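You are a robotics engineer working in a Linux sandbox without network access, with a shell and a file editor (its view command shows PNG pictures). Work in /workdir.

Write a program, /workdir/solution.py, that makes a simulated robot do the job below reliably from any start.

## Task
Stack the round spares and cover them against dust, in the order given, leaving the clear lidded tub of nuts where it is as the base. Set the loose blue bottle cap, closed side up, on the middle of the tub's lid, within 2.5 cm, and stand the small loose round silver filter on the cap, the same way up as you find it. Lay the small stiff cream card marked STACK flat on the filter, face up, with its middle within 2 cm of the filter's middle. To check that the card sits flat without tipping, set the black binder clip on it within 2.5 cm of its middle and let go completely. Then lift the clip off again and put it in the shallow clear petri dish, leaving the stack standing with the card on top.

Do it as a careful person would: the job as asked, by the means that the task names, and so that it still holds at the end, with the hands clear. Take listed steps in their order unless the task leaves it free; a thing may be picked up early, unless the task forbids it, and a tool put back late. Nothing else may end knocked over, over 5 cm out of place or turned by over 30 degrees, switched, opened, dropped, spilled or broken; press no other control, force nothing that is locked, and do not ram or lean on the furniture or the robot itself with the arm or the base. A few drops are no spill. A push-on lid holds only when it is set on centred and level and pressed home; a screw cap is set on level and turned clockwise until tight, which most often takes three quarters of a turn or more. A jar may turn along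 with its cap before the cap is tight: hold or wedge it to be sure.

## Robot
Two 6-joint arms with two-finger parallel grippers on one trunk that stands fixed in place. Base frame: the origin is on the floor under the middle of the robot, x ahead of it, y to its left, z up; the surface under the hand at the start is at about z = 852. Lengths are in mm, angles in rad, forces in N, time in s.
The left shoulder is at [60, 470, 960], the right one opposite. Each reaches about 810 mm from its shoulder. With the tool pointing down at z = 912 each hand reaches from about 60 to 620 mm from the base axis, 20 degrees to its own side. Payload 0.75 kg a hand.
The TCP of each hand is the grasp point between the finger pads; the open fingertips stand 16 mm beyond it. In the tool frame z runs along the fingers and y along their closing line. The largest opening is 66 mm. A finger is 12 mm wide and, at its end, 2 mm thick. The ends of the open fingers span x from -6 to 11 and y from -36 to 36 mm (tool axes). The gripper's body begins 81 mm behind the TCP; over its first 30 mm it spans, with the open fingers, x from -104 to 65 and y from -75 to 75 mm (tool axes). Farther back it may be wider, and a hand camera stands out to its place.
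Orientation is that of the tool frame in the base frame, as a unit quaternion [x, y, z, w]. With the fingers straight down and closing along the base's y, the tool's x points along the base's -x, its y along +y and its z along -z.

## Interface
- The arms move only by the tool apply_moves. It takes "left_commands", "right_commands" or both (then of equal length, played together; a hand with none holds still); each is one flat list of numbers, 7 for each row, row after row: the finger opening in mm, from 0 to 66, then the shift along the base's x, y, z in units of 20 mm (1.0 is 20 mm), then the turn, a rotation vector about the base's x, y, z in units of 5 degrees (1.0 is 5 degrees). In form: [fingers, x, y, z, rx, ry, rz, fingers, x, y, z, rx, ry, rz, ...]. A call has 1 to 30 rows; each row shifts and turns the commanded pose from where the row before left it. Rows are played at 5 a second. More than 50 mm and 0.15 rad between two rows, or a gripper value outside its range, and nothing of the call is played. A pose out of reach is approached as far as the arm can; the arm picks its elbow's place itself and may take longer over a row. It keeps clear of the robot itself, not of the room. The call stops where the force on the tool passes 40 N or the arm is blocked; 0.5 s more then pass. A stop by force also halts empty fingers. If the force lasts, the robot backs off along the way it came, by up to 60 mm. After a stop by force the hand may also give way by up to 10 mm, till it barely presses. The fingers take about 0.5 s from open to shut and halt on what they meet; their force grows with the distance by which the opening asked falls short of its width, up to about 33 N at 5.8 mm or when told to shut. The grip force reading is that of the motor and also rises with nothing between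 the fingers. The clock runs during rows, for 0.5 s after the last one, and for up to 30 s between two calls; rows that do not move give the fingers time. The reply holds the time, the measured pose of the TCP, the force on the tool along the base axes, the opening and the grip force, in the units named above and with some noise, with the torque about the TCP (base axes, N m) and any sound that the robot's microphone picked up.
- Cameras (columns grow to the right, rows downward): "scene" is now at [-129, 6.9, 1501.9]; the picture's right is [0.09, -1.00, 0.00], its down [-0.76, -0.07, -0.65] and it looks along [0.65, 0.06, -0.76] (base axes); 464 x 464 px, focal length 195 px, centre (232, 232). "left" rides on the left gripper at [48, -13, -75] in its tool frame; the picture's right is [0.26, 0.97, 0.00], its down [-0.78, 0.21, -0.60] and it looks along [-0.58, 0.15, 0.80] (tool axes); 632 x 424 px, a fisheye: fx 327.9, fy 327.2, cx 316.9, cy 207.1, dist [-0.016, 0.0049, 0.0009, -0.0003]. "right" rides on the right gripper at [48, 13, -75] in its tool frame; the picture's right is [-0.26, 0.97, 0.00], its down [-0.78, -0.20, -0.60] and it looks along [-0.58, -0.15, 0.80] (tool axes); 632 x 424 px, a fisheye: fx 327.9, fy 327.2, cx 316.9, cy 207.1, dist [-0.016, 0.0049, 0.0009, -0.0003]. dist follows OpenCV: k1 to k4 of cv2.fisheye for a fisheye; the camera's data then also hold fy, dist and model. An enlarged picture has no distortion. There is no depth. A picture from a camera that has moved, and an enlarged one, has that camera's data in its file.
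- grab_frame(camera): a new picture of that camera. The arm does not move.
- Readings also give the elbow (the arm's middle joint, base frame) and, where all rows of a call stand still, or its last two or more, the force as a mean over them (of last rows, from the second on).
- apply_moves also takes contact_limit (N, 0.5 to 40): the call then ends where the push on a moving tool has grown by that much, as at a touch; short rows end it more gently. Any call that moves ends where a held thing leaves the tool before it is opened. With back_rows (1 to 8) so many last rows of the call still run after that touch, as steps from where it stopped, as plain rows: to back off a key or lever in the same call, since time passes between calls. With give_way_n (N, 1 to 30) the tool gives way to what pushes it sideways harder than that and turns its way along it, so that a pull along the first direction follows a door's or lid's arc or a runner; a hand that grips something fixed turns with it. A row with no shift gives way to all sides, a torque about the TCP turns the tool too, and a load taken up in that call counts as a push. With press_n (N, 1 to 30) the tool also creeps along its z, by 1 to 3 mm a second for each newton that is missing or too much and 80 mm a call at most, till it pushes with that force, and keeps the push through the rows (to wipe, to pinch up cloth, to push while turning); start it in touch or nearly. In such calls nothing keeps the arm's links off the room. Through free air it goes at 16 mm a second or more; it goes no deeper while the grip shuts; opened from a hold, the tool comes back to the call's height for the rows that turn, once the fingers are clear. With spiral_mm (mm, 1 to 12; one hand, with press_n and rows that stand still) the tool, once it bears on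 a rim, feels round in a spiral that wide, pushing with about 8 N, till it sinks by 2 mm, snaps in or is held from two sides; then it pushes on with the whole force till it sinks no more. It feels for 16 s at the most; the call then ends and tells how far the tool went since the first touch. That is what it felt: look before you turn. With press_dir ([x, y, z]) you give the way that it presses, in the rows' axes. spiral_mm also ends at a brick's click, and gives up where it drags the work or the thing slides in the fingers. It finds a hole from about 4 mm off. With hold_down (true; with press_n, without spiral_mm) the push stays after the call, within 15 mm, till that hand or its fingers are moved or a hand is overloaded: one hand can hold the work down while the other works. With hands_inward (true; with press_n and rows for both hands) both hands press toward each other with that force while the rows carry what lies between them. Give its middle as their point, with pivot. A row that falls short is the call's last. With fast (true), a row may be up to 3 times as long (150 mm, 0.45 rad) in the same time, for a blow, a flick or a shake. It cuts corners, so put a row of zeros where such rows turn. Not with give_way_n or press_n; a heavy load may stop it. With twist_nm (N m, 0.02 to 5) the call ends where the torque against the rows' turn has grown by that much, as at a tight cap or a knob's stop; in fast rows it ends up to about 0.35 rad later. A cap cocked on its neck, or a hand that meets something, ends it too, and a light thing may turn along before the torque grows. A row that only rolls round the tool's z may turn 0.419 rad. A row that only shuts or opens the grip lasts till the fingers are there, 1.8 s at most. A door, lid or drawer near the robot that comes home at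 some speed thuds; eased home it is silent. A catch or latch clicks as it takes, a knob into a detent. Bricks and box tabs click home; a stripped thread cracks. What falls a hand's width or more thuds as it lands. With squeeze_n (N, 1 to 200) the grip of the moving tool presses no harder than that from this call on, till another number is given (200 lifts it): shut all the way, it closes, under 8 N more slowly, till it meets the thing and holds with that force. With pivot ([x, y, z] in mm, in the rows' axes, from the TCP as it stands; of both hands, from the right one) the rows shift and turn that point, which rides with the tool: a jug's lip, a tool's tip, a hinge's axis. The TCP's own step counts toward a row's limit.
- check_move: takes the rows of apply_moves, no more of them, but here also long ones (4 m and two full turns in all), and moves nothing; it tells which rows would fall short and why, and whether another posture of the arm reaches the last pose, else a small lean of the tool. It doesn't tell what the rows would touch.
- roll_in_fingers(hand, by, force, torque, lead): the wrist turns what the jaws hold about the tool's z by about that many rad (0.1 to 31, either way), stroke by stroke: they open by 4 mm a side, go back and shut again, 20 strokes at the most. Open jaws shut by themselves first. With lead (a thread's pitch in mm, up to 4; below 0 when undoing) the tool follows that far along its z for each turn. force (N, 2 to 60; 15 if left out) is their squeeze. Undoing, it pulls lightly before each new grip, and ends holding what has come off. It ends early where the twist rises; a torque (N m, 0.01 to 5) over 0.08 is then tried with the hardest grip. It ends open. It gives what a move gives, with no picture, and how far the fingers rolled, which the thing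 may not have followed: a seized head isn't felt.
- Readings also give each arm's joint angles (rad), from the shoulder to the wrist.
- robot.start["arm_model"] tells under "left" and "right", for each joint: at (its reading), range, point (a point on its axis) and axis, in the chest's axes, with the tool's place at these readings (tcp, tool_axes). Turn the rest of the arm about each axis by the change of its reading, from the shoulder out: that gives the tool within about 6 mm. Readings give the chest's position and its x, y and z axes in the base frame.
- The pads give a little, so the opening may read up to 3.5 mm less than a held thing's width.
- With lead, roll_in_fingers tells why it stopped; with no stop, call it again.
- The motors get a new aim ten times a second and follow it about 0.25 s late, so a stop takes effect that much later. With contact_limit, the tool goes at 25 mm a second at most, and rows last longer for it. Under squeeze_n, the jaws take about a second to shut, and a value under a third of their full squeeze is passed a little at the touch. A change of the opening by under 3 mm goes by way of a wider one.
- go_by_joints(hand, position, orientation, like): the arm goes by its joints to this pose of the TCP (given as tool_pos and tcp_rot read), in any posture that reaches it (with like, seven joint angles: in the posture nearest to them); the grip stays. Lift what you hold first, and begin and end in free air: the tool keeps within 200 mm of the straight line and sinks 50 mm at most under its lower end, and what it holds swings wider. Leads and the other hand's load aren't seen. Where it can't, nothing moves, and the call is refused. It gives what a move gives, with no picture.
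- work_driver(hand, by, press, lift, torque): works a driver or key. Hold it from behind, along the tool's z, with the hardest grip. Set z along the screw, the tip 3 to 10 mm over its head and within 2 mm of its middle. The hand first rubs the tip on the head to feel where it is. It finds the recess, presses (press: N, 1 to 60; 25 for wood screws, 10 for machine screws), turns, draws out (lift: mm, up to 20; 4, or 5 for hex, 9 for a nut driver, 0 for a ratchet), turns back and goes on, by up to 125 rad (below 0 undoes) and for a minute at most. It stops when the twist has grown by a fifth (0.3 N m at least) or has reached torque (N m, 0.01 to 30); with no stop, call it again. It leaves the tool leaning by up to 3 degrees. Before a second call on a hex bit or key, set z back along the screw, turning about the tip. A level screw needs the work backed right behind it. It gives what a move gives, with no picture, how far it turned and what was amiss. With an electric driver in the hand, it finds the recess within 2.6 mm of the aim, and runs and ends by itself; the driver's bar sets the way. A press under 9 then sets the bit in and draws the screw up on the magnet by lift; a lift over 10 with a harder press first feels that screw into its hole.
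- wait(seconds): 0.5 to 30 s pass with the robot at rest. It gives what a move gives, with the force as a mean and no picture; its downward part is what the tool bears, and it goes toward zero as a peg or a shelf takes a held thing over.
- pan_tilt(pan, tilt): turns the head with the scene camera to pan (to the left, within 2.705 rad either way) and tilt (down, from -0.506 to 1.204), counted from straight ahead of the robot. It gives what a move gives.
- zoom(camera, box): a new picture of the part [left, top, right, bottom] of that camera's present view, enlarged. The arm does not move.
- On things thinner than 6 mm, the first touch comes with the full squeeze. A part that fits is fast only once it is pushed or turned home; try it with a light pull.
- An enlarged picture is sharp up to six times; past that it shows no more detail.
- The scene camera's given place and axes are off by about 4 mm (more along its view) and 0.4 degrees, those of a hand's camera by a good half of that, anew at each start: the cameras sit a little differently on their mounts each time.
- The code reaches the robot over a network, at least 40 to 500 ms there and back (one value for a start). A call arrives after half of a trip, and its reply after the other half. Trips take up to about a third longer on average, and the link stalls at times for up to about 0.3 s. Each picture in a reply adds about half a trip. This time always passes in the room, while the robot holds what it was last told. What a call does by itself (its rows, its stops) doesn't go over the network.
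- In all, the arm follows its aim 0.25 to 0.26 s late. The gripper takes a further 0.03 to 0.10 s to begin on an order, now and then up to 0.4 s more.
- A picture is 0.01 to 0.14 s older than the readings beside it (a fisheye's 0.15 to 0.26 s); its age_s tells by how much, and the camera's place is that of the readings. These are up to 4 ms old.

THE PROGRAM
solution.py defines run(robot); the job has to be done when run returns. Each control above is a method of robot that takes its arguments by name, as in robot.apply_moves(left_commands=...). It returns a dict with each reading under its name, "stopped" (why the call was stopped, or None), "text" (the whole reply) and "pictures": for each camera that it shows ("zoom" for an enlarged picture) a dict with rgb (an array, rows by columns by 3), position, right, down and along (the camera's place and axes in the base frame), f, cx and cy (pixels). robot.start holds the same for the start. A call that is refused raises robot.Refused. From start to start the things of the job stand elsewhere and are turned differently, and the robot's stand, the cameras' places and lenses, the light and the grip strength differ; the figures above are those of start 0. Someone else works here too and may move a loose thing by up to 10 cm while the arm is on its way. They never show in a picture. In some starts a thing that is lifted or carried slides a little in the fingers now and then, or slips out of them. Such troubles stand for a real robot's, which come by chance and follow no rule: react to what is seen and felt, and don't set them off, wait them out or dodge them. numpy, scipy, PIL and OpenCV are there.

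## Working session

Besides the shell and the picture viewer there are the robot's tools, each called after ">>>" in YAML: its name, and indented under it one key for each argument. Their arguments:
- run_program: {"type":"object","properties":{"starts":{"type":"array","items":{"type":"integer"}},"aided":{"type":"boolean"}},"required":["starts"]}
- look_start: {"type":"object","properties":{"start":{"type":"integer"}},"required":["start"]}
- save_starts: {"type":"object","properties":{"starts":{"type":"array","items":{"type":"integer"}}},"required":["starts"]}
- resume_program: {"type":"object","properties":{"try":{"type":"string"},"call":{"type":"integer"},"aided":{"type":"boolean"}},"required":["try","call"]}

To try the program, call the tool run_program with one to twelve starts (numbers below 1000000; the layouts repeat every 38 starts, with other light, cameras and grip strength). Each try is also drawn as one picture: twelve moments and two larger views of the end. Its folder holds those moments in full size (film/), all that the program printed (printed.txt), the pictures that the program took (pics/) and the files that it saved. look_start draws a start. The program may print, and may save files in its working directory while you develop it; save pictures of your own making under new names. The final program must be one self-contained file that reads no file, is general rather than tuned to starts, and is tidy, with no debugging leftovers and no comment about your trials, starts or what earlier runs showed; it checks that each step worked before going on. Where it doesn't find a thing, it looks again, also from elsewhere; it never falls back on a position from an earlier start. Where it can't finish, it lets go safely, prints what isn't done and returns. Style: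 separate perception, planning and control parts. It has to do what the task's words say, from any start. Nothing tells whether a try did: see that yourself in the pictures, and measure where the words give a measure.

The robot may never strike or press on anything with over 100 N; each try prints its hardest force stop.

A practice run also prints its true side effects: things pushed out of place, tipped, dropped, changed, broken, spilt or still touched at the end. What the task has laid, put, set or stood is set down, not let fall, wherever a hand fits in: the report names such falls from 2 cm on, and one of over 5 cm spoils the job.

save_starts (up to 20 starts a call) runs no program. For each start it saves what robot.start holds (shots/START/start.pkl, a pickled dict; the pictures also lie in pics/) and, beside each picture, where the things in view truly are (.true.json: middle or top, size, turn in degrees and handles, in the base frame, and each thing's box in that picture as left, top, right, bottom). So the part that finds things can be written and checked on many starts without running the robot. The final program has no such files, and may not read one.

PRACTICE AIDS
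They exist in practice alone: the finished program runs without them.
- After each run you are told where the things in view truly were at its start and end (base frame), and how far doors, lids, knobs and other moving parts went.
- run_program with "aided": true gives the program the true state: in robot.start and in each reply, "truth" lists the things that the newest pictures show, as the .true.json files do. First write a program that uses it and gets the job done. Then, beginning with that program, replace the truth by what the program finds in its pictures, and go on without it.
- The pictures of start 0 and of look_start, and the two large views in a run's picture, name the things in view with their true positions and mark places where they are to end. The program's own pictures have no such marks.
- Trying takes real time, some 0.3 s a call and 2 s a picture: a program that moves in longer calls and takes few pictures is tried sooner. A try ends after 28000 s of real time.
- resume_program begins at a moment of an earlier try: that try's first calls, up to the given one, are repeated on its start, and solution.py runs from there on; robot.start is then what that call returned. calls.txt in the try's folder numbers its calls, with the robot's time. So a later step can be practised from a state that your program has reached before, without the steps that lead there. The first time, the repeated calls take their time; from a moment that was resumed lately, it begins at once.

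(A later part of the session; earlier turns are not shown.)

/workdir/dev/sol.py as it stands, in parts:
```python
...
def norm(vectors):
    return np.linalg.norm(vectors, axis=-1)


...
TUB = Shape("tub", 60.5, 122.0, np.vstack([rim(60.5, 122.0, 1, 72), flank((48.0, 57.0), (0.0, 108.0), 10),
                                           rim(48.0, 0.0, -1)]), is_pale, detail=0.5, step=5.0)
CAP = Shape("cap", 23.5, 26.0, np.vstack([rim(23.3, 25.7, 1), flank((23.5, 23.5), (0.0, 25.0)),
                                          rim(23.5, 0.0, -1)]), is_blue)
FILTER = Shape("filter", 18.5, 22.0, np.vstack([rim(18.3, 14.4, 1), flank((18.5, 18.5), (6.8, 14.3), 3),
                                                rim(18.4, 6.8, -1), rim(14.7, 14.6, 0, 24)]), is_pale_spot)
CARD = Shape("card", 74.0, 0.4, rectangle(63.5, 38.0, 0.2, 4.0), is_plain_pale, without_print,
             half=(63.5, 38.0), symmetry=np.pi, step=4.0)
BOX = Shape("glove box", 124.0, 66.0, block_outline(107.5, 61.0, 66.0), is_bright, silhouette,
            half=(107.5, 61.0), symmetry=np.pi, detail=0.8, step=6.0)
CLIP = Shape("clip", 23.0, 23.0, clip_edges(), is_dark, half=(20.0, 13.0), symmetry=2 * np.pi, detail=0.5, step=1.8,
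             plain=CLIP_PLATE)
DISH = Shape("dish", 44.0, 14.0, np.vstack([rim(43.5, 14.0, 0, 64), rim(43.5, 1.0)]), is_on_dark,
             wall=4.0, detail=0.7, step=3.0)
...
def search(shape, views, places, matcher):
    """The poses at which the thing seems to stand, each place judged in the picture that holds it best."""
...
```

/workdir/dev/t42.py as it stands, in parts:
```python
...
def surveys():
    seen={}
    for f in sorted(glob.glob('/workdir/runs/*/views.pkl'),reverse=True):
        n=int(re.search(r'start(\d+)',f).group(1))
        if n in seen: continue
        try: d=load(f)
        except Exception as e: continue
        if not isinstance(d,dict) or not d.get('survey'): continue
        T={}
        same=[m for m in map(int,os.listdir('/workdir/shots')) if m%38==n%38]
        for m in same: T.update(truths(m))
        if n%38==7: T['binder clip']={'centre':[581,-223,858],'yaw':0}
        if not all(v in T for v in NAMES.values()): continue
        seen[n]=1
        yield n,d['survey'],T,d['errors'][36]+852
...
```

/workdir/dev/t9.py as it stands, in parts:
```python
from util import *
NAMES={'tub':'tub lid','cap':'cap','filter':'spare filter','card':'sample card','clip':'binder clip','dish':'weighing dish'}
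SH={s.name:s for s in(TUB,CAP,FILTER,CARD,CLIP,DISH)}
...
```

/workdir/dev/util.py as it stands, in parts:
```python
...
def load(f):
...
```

View /workdir/view/a.png

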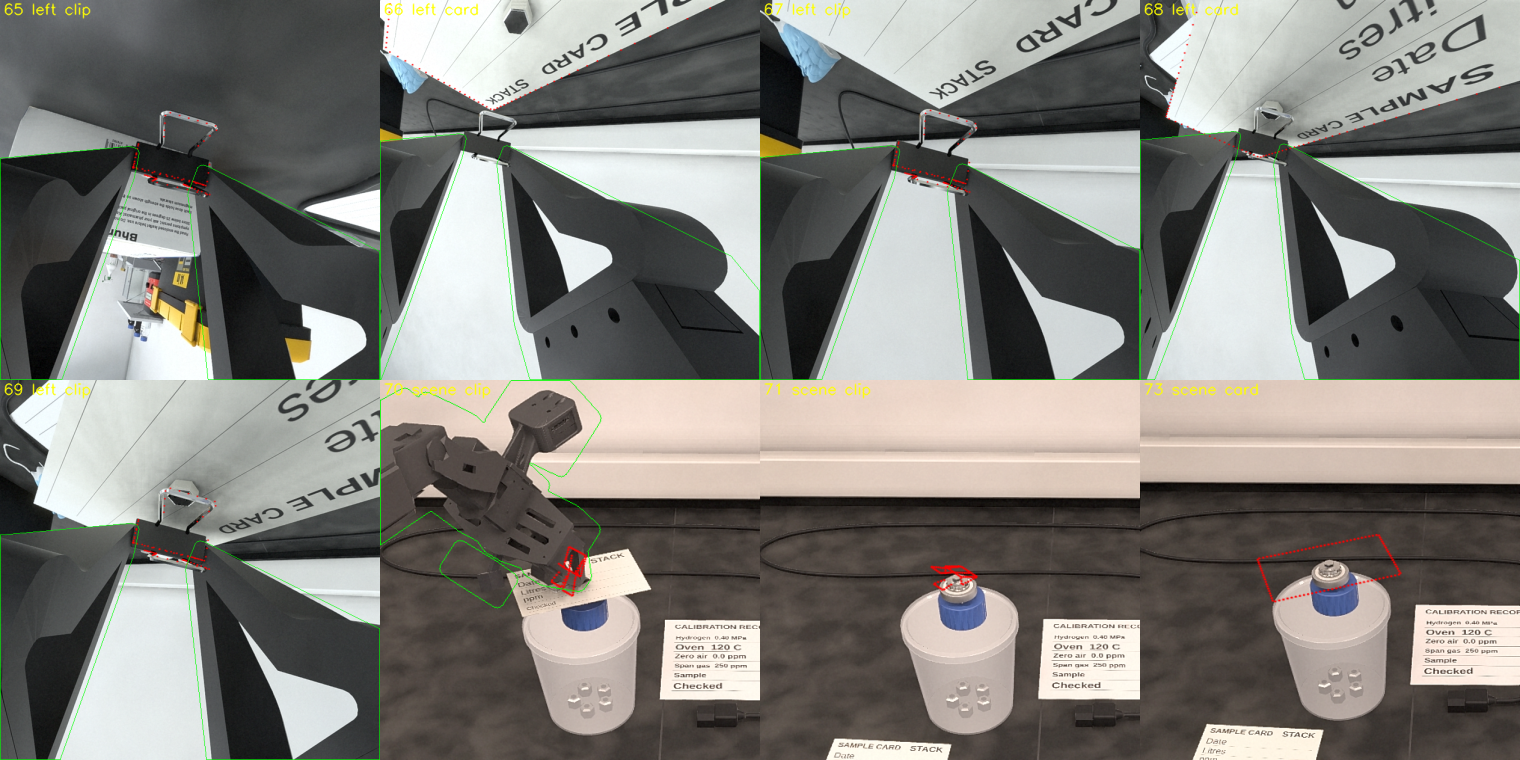

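```bash
cd /workdir; ls runs | cut -d_ -f1 | uniq -c | tr '\n' ' '; echo; grep -A1 "MISHAP.*lost" runs/0[12]*/log.txt | cut -c1-200; echo; python3 - <<'E'
import glob,re,numpy as np
for f in sorted(glob.glob('runs/02*/log.txt')):
    for l in open(f):
        m=re.search(r'held (\w+) ([\d.]+) \[(.*?)\] \[(.*?)\]',l)
        if m:
            s=np.array(m[3].split(),float); t=np.array(m[4].split(),float)
            if np.linalg.norm(s)>3.5 or np.linalg.norm(t)>4.5: print(f[5:16],l.strip())
E
```

```text
      1 003       2 004       2 005       1 006       2 007       1 008      12 009       1 010       1 011       8 012       4 013       8 014      12 015      12 016       1 017       1 018       1 019      10 020       2 021      12 022       1 023       1 024      11 025       1 027      12 028 
runs/016_start2/log.txt:[200 t415 v62] MISHAP the left hand has lost what it held
runs/016_start2/log.txt-[201 t415 v63] TRUE mishap ('clip', ([437.0, 48.0, 1029.0], -138.0, 0, [1022.0, 1035.0])) ('card', ([436.0, 45.0, 1023.0], -65.0, 0, [1022.0, 1023.0]))
--
runs/016_start5/log.txt:[170 t344 v44] MISHAP the left hand has lost what it held
runs/016_start5/log.txt-[171 t344 v45] TRUE mishap ('card', ([382.0, -232.0, 918.0], -91.0, 0, [918.0, 918.0])) ('filter', ([540.0, 128.0, 1011.0], 3.0, 0, [1000.0, 1022.0]))
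--
runs/020_start18/log.txt:[213 t392 v67] MISHAP the left hand has lost what it held
runs/020_start18/log.txt-[214 t392 v68] TRUE mishap ('clip', ([323.0, 21.0, 862.0], -12.0, 0, [856.0, 868.0])) ('card', ([551.0, 76.0, 1023.0], -76.0, 0, [1022.0, 1023.0]))
--
runs/020_start5/log.txt:[187 t364 v52] MISHAP the left hand has lost what it held
runs/020_start5/log.txt-[188 t364 v53] TRUE mishap ('clip', ([546.0, 125.0, 1029.0], 35.0, 0, [1022.0, 1035.0])) ('card', ([537.0, 128.0, 1023.0], -68.0, 0, [1022.0, 1023.0]))
--
runs/025_start52/log.txt:[86 t162 v18] MISHAP the left hand has lost what it held
runs/025_start52/log.txt-[87 t162 v19] TRUE mishap ('filter', ([323.0, 156.0, 866.0], -25.0, 163, [848.0, 884.0])) ('cap', ([587.0, 134.0, 987.0], -76.0, 0, [974.0, 1000.0]))
--
runs/028_start55/log.txt:[200 t366 v69] MISHAP the left hand has lost what it held
runs/028_start55/log.txt-[201 t366 v70] TRUE mishap ('clip', ([490.0, -72.0, 867.0], 68.0, 19, [855.0, 880.0])) ('card', ([539.0, 71.0, 1023.0], -77.0, 0, [1022.0, 1023.0]))
--
runs/028_start55/log.txt:[266 t456 v85] MISHAP the left hand has lost what it held
runs/028_start55/log.txt-[267 t456 v86] TRUE mishap ('clip', ([466.0, -88.0, 869.0], -119.0, 135, [850.0, 888.0])) ('card', ([539.0, 71.0, 1023.0], -77.0, 0, [1022.0, 1023.0]))

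020_start18 [177 t324 v52] held clip 0.55 [ 1.82 -9.28 -0.47] [ 0.54 -6.11  1.52] 25.10
020_start18 [208 t381 v65] held clip 0.54 [-1.65  3.44  0.47] [ 0.36 -0.35  0.74] 25.40
020_start18 [212 t389 v67] held clip 0.55 [ 0.03 -1.84 -3.07] [-0.54  1.66 -0.39] 25.40
020_start23 [162 t385 v48] held card 0.82 [ 0.66 -4.73 -1.  ] [-0.18 -0.69  0.75] 0.00
020_start23 [165 t392 v50] held card 0.86 [-4.39 -0.12 -0.4 ] [0.12 0.03 0.09] 0.00
020_start26 [87 t196 v18] held filter 0.60 [ 1.78  0.24 -5.82] [-0.08  1.88  0.07] 35.50
020_start26 [189 t467 v55] held card 0.84 [-3.7   0.49 -0.77] [ 0.39  0.35 -0.04] 0.00
020_start26 [193 t473 v57] held card 0.81 [4.57 0.76 0.29] [-0.2   0.01  0.28] 0.00
020_start26 [215 t525 v65] held clip 0.52 [ 1.92 -3.18  1.55] [ 0.04 -1.45 -0.84] 25.20
020_start26 [247 t600 v80] held clip 0.48 [-3.74  0.1  -2.85] [ 1.33 -2.21  0.58] 25.50
020_start28 [56 t110 v6] held cap 0.57 [-2.22  1.74  2.81] [ 0.17 -2.68  0.1 ] 46.20
020_start28 [109 t220 v31] held card 0.69 [-4.36 -0.06 -0.33] [ 0.25 -0.14  0.56] 0.00
020_start28 [148 t295 v45] held clip 0.57 [0.94 0.09 0.79] [-2.14 -4.97 -2.85] 25.70
020_start30 [112 t241 v31] held card 0.72 [ 5.78 -3.38  0.22] [-0.61  0.07  0.22] 0.00
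020_start30 [146 t310 v43] held clip 0.65 [2.42 3.76 0.05] [ 1.   -0.82 -1.93] 25.60
020_start30 [179 t375 v52] held clip 0.48 [ 2.49 -1.55  0.66] [-2.53 -2.53 -3.61] 25.40
020_start30 [182 t382 v54] held clip 0.47 [ 3.26 -2.18 -1.9 ] [0.24 1.46 1.55] 25.40
020_start31 [125 t235 v30] held card 0.76 [-3.1  -1.81  1.61] [-2.27 -0.45  0.48] 0.00
020_start31 [128 t240 v32] held card 0.81 [3.13 1.65 0.15] [-0.17  0.2   0.52] 0.00
020_start31 [178 t337 v50] held clip 0.52 [ 2.9  -9.47 -3.51] [-2.94 -7.28 -3.26] 25.40
020_start34 [111 t207 v31] held card 0.69 [ 0.53 -3.14  1.56] [-2.37 -0.4   0.66] 0.00
020_start34 [148 t269 v43] held clip 0.54 [-1.92 -6.94  0.38] [ 0.84 -8.15 -0.35] 25.20
020_start34 [184 t335 v58] held clip 0.49 [0.1  3.75 1.67] [ 0.25 -0.89 -0.47] 25.30
020_start34 [188 t341 v60] held clip 0.52 [ 1.22 -3.77 -1.59] [-1.07 -1.63 -0.36] 25.30
020_start35 [115 t226 v31] held card 0.74 [ 0.05 -3.84 -1.29] [ 0.43 -0.7  -0.36] 0.00
020_start35 [172 t332 v50] held clip 0.58 [ 3.58 -2.12 -1.25] [-0.07  1.57 -0.11] 25.30
020_start35 [177 t339 v52] held clip 0.51 [ 4.73 -3.11 -2.8 ] [-0.42  0.25 -0.74] 25.30
020_start35 [200 t382 v61] held clip 0.53 [-1.47  0.9   1.86] [ 1.18 -9.2   0.88] 25.50
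020_start35 [203 t389 v63] held clip 0.62 [-0.37 -6.66 -0.44] [-0.57 -0.13 -0.67] 25.50
020_start5/ [157 t307 v43] held clip 0.57 [-2.   2.9 -0.3] [ 0.31 -1.   -0.2 ] 25.70
020_start5/ [218 t412 v59] held clip 0.56 [-1.89  3.74 -0.07] [ 0.86 -1.16 -0.33] 25.70
021_start39 [85 t186 v13] held card 0.78 [-4.81 -1.91 -0.05] [-0.19 -4.6   0.23] 0.00
021_start39 [115 t256 v22] held filter 0.62 [ 3.22 -4.1  -3.55] [-0.39 -6.02  0.55] 35.30
021_start42 [81 t162 v12] held card 0.73 [-5.23 -1.73  1.24] [-2.   -0.03  0.65] 0.00
021_start42 [88 t192 v13] held card 0.75 [-2.15 -5.26 -0.61] [ 0.46 -1.66 -0.49] 0.00
022_start38 [178 t326 v58] held clip 0.52 [-3.57  1.07 -0.22] [ 0.28 -0.55  1.05] 25.50
022_start39 [123 t225 v33] held card 0.81 [ 2.69 -3.79  0.86] [-0.17 -0.36  0.28] 0.00
022_start39 [157 t286 v45] held clip 0.54 [-3.51  1.97 -0.19] [-1.24 -0.68 -0.71] 25.50
022_start40 [122 t258 v32] held clip 0.60 [0.32 0.31 0.93] [-0.78 -0.18  4.51] 25.80
022_start40 [148 t316 v42] held card 0.71 [-4.1  -2.19 -1.05] [ 0.33 -0.72  0.24] 0.00
022_start40 [151 t323 v44] held card 0.78 [6.07 0.72 1.05] [-0.44  0.24  0.15] 0.00
022_start42 [117 t216 v31] held card 0.70 [-4.44 -1.38  0.92] [-1.54 -0.1   0.57] 0.00
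022_start42 [149 t274 v43] held clip 0.55 [ 2.95 -3.63 -0.36] [-1.8  -2.24  0.84] 25.50
022_start42 [182 t334 v58] held clip 0.49 [-1.41  0.92 -5.34] [ 1.76 -3.12  0.81] 25.50
022_start43 [153 t301 v45] held clip 0.52 [ 0.04 -0.75 -5.3 ] [ 0.04 -4.22  2.11] 25.20
022_start43 [157 t308 v47] held clip 0.53 [-0.53  1.19 -0.53] [ 0.22  5.12 -2.69] 25.20
022_start44 [85 t174 v18] held filter 0.49 [0.58 0.31 3.44] [ 0.4  -4.04 -0.4 ] 35.50
022_start44 [89 t183 v20] held filter 0.56 [ 1.23 -0.44 -7.09] [-0.77  3.62  0.82] 35.30
022_start44 [120 t250 v31] held card 0.67 [-3.87  0.43 -0.41] [ 0.46 -0.55  0.06] 0.20
022_start46 [184 t352 v59] held clip 0.67 [ 3.28 -1.3  -3.07] [ 0.73 -0.33  0.52] 25.40
022_start47 [119 t231 v31] held card 0.77 [ 1.55 -4.6  -1.31] [ 0.38 -0.71 -0.09] 0.00
022_start48 [198 t452 v50] held card 0.68 [ 1.33 -2.91  2.46] [-3.03 -0.26  0.43] 0.00
025_start26 [180 t411 v58] held clip 0.54 [ 5.03 -0.67 -0.71] [-0.41 -0.3   0.48] 25.50
025_start50 [221 t455 v69] held clip 0.47 [ 0.12  2.99 -2.38] [ 0.01 -0.31  0.31] 25.30
025_start51 [118 t217 v31] held card 0.67 [ 2.78 -3.77  2.64] [-3.29 -0.61  0.22] 0.10
025_start51 [121 t222 v33] held card 0.78 [-3.98 -0.47 -0.96] [0.67 0.56 0.19] 0.10
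025_start51 [175 t318 v52] held clip 0.43 [ 4.07 -1.58  1.63] [ 1.8  -7.41 -0.66] 25.60
025_start51 [212 t381 v67] held clip 0.52 [ 0.43 -3.3   1.34] [0.36 1.26 0.11] 25.60
025_start54 [121 t224 v33] held card 0.84 [4.86 0.06 0.85] [-0.42 -0.22  0.29] 0.00
025_start54 [206 t385 v65] held clip 0.54 [-3.69  1.96 -0.54] [ 0.35 -0.71  0.12] 25.50
025_start59 [82 t166 v18] held filter 0.52 [0.6  0.28 2.51] [ 0.27 -4.53 -0.25] 35.90
025_start59 [144 t294 v43] held clip 0.45 [ 3.27 -0.65  1.09] [ 1.09 -0.73 -0.13] 25.50
025_start59 [170 t349 v52] held clip 0.56 [ 3.51 -0.12 -1.2 ] [-0.89 -1.84 -0.25] 25.50
025_start59 [201 t408 v65] held clip 0.49 [ 1.18  0.38 -0.52] [-2.56 -3.66 -2.49] 25.50
028_start55 [199 t360 v69] held clip 0.51 [-0.75  0.28 -2.52] [-0.5  -5.94  0.24] 25.40
028_start56 [138 t239 v50] held card 0.71 [ 4.18 -2.84  0.5 ] [-0.86  0.2   0.07] 0.00
028_start56 [141 t245 v52] held card 0.86 [-6.24  1.86 -1.24] [ 0.52 -3.47  0.3 ] 0.00
028_start56 [227 t404 v86] held clip 0.53 [ 0.91 -3.54 -1.24] [-1.1  -1.4  -1.12] 25.20
028_start57 [173 t343 v62] held clip 0.58 [-6.04  2.88 -3.79] [-0.22  0.22 -1.26] 25.40
028_start61 [124 t267 v42] held card 0.63 [ 0.25 -3.12  2.33] [-2.99 -0.77  0.49] 0.00
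028_start61 [195 t419 v71] held clip 0.56 [-0.97 -0.37  1.54] [ 0.91 -5.62  0.34] 25.50
028_start63 [127 t250 v42] held card 0.71 [-2.04 -2.86 -1.1 ] [ 0.11 -0.64  0.38] 0.00
028_start63 [217 t431 v76] held clip 0.55 [-3.88  0.77  0.8 ] [-0.64 -1.35  0.45] 25.40
028_start64 [186 t357 v66] held clip 0.54 [ 3.88 -0.54  0.45] [-1.97 -2.91 -0.51] 25.50
028_start65 [130 t238 v44] held card 0.78 [-5.68 -1.89 -0.66] [ 0.31 -5.71  0.45] 0.00
028_start65 [200 t372 v69] held clip 0.43 [ 0.68 -1.23 -4.87] [ 1.04 -1.85  2.52] 25.20
028_start65 [253 t478 v90] held clip 0.46 [-0.89  3.22 -2.48] [ 1.69 -1.64  0.5 ] 25.60
028_start66 [130 t222 v40] held card 0.79 [-4.16  0.78  0.5 ] [-0.55 -0.78  0.26] 0.00
028_start66 [133 t228 v42] held card 0.81 [6.38 1.52 0.5 ] [-0.08  0.47  0.49] 0.00
028_start66 [161 t277 v52] held clip 0.53 [ 4.39 -1.05 -0.44] [-4.   -3.29  0.39] 25.40
028_start69 [214 t414 v69] held clip 0.52 [ 9.42 -9.8  -3.83] [ 0.44 -3.24  2.2 ] 25.40
028_start75 [304 t663 v101] held card 0.79 [-3.84  0.53 -0.56] [ 0.17 -4.16  0.18] 0.00
028_start75 [364 t784 v124] held clip 0.57 [ 4.78 -1.73  0.63] [-0.39 -1.74 -0.67] 25.40
028_start76 [99 t167 v29] held filter 0.62 [ 1.    1.   -3.22] [ 0.63  1.59 -0.44] 35.20
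```

```bash
cd /workdir/dev; cat util.py; cat t9.py | head -40; cat > t50.py <<'E'
from util import *
import glob,re,pickle
SHAPES={s.name:s for s in (TUB,CAP,FILTER,CARD,BOX,CLIP,DISH)}
NAMES={'tub':'tub lid','cap':'cap','filter':'spare filter','card':'sample card','clip':'binder clip'}
out=[]
for f in sorted(glob.glob('/workdir/runs/02[0258]*/log.txt')):
    run=f.split('/')[-2]
    try: d=load(f.replace('log.txt','views.pkl'))
    except Exception as e: print(run,e); continue
    for l in open(f):
        m=re.search(r' v(\d+)\] held (\w+) ([\d.]+) \[(.*?)\] \[(.*?)\]',l)
        if m and m[2]!='card':
            k=d['looks'][int(m[1])]
            out.append(dict(run=run,i=int(m[1]),shape=m[2],q=float(m[3]),view=k['view'],pose=k['pose'],hand=k['hand'][k['view'].camera],truth=k['truth'].get(NAMES[m[2]]),shift=np.array(m[4].split(),float)))
print(len(out)); 
import collections; print(collections.Counter(o['shape'] for o in out)); print(out[5]['truth'],out[-1]['truth'])
for s in ('cap','filter','clip'): pickle.dump([o for o in out if o['shape']==s],open('held_%s.pkl'%s,'wb'))
E
python3 t50.py; ls -la held_*
```

```text
import sys,pickle,glob,os,time
sys.path.insert(0,'/workdir/dev')
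from sol import *
np.set_printoptions(suppress=True,linewidth=200,precision=2)
def load(f):
    def conv(o):
        if isinstance(o,dict):
            if '__view' in o: return View(**{k:conv(v) for k,v in o.items() if k!='__view'})
            if '__pose' in o: return Pose(o['at'],o['axes'])
            return {k:conv(v) for k,v in o.items()}
        if isinstance(o,list): return [conv(x) for x in o]
        return o
    return conv(pickle.load(open(f,'rb')))
def ring(c,r,z,n=72):
    a=np.linspace(0,2*np.pi,n); return np.c_[c[0]+r*np.cos(a),c[1]+r*np.sin(a),np.full(n,z)]
def draw(view,lines=(),dots=(),scale=1,gamma=1,text=None):
    im=view.rgb if gamma==1 else (255*(view.rgb/255.)**gamma).astype(np.uint8)
    im=cv2.resize(im,None,fx=scale,fy=scale,interpolation=cv2.INTER_CUBIC).copy()
    for l in lines:
        u=(view.project(l)+.5)*scale-.5; cv2.polylines(im,[(u*16).astype(np.int32)],False,(255,0,0),1,cv2.LINE_AA,4)
    for l in dots:
        for u in ((view.project(l)+.5)*scale-.5).reshape(-1,2): cv2.circle(im,(int(u[0]*16),int(u[1]*16)),12,(255,0,0),-1,cv2.LINE_AA,4)
    if text: cv2.putText(im,text,(3,14),cv2.FONT_HERSHEY_SIMPLEX,.45,(255,255,0),1,cv2.LINE_AA)
    return im
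def show(ims,cols=4,size=None,out='/workdir/view/a.png'):
    if size: ims=[cv2.resize(i,(size,int(i.shape[0]*size/i.shape[1])),interpolation=cv2.INTER_AREA) for i in ims]
    h=max(i.shape[0] for i in ims); w=max(i.shape[1] for i in ims); rows=(len(ims)+cols-1)//cols
    M=np.zeros((h*rows,w*min(cols,len(ims)),3),np.uint8)
    for k,i in enumerate(ims):
        if i.ndim==2: i=np.dstack([i]*3)
        M[k//cols*h:k//cols*h+i.shape[0],k%cols*w:k%cols*w+i.shape[1]]=i
    cv2.imwrite(out,M[...,::-1])
def calib(d):
    c=Calibration(d['mounts']); c.errors=d['errors']; c.scene_pose=d['tiles'][0].pose; return c
def free_pose(cal,v):
    v=cal.corrected(v); p0=v.pose
    for reach in (8,3,3):
        s=cal._sight(v,reach)
        if s is None: return None
        own,sr=s; P=cal._spots(sr,cal.errors)
        r=least_squares(lambda x:(unit(v.pose.nudged(x).inward(P))-own).ravel()/.002,np.zeros(6),loss='soft_l1',x_scale=[1,1,1,.005,.005,.005])
        v=replace(v,pose=v.pose.nudged(r.x))
    return p0.change_to(v.pose),len(own),np.sqrt(np.diag(np.linalg.inv(r.jac.T@r.jac)))*np.std(r.fun)
from util import *
NAMES={'tub':'tub lid','cap':'cap','filter':'spare filter','card':'sample card','clip':'binder clip','dish':'weighing dish'}
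SH={s.name:s for s in(TUB,CAP,FILTER,CARD,CLIP,DISH)}
def true_pose(T,n):
    t=T[NAMES[n]]; c=t.get('centre') or t['top']
    return level_pose([c[0],c[1],918 if n=='card' else 852],np.radians(t['yaw']-90*(n=='clip')))
def edges_of(v,s,p): return p.outward(s.edges[s.seen(p.inward(v.pose.at)),:3])
def crop(v,s,p,size=300,dots=True,text=None,gamma=.8,m=1.25):
    u=v.project(p.outward(s.bounds())); c=(u.min(0)+u.max(0))/2; h=(u.max(0)-u.min(0)).max()/2*m; k=size/(2*h)
    im=cv2.warpAffine(v.rgb,np.array([[k,0,size/2-k*c[0]],[0,k,size/2-k*c[1]]]),(size,size),flags=cv2.INTER_CUBIC)
    im=(255*(im/255.)**gamma).astype(np.uint8)
    if dots:
        for q in (v.project(edges_of(v,s,p))-c)*k+size/2: cv2.circle(im,(int(q[0]*16),int(q[1]*16)),10,(255,0,0),-1,cv2.LINE_AA,4)
    if text: cv2.putText(im,text,(3,14),0,.45,(255,255,0),1,cv2.LINE_AA)
    return im
if __name__=='__main__':
  n=sys.argv[1]; s=SH[n]; ims=[]
  for run in sorted(glob.glob('../runs/009_start*')):
    d=load(run+'/survey.pkl'); cal=calib(d); tp=true_pose(d['truth'],n); t0=time.time(); F=[]
    step={'tub':5,'card':5,'dish':3}.get(n,2.5)
    G=level_grid(((220,780),(-400,520)),tp.at[2],step).reshape(-1,3)
    for v in d['tiles']:
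        v=cal.corrected(v); F+=[(q,p,v) for q,p in candidates(v,s,G,step)]
    F.sort(key=lambda f:-f[0]); good=[f for f in F if norm(f[1].at-tp.at)<12]; bad=[f for f in F if norm(f[1].at-tp.at)>=12]
    print(run[-7:],'t %.1f'%(time.time()-t0),'true',[('%.2f'%q,(p.at-tp.at)[:2].round(1).tolist(),int(np.degrees(wrap(p.yaw-tp.yaw,s.symmetry))) if s.symmetry else '') for q,p,v in good[:2]],'false',[('%.2f'%q,p.at[:2].round().tolist()) for q,p,v in bad[:2]])
    for L in(good,bad):
        ims.append(crop(L[0][2],s,L[0][1],250,text='%s %.2f'%(run[-7:],L[0][0])) if L else np.zeros((250,250,3),np.uint8))
  show(ims,6)
534
Counter({'clip': 284, 'cap': 126, 'filter': 124})
{'name': 'spare filter', 'centre': [566.0, 68.0, 1022.0], 'size': [37.0, 37.0, 22.0], 'yaw': -62.0, 'tilt': 3, 'foot_top_z': [1010.0, 1035.0]} {'name': 'binder clip', 'centre': [334.0, 143.0, 871.0], 'size': [26.0, 41.0, 13.0], 'yaw': 7.0, 'tilt': 6, 'foot_top_z': [863.0, 879.0]}
-rw-r--r-- 1 agent agent 201453818 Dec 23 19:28 held_cap.pkl
-rw-r--r-- 1 agent agent 454066965 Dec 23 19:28 held_clip.pkl
-rw-r--r-- 1 agent agent 198257698 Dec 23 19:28 held_filter.pkl
```

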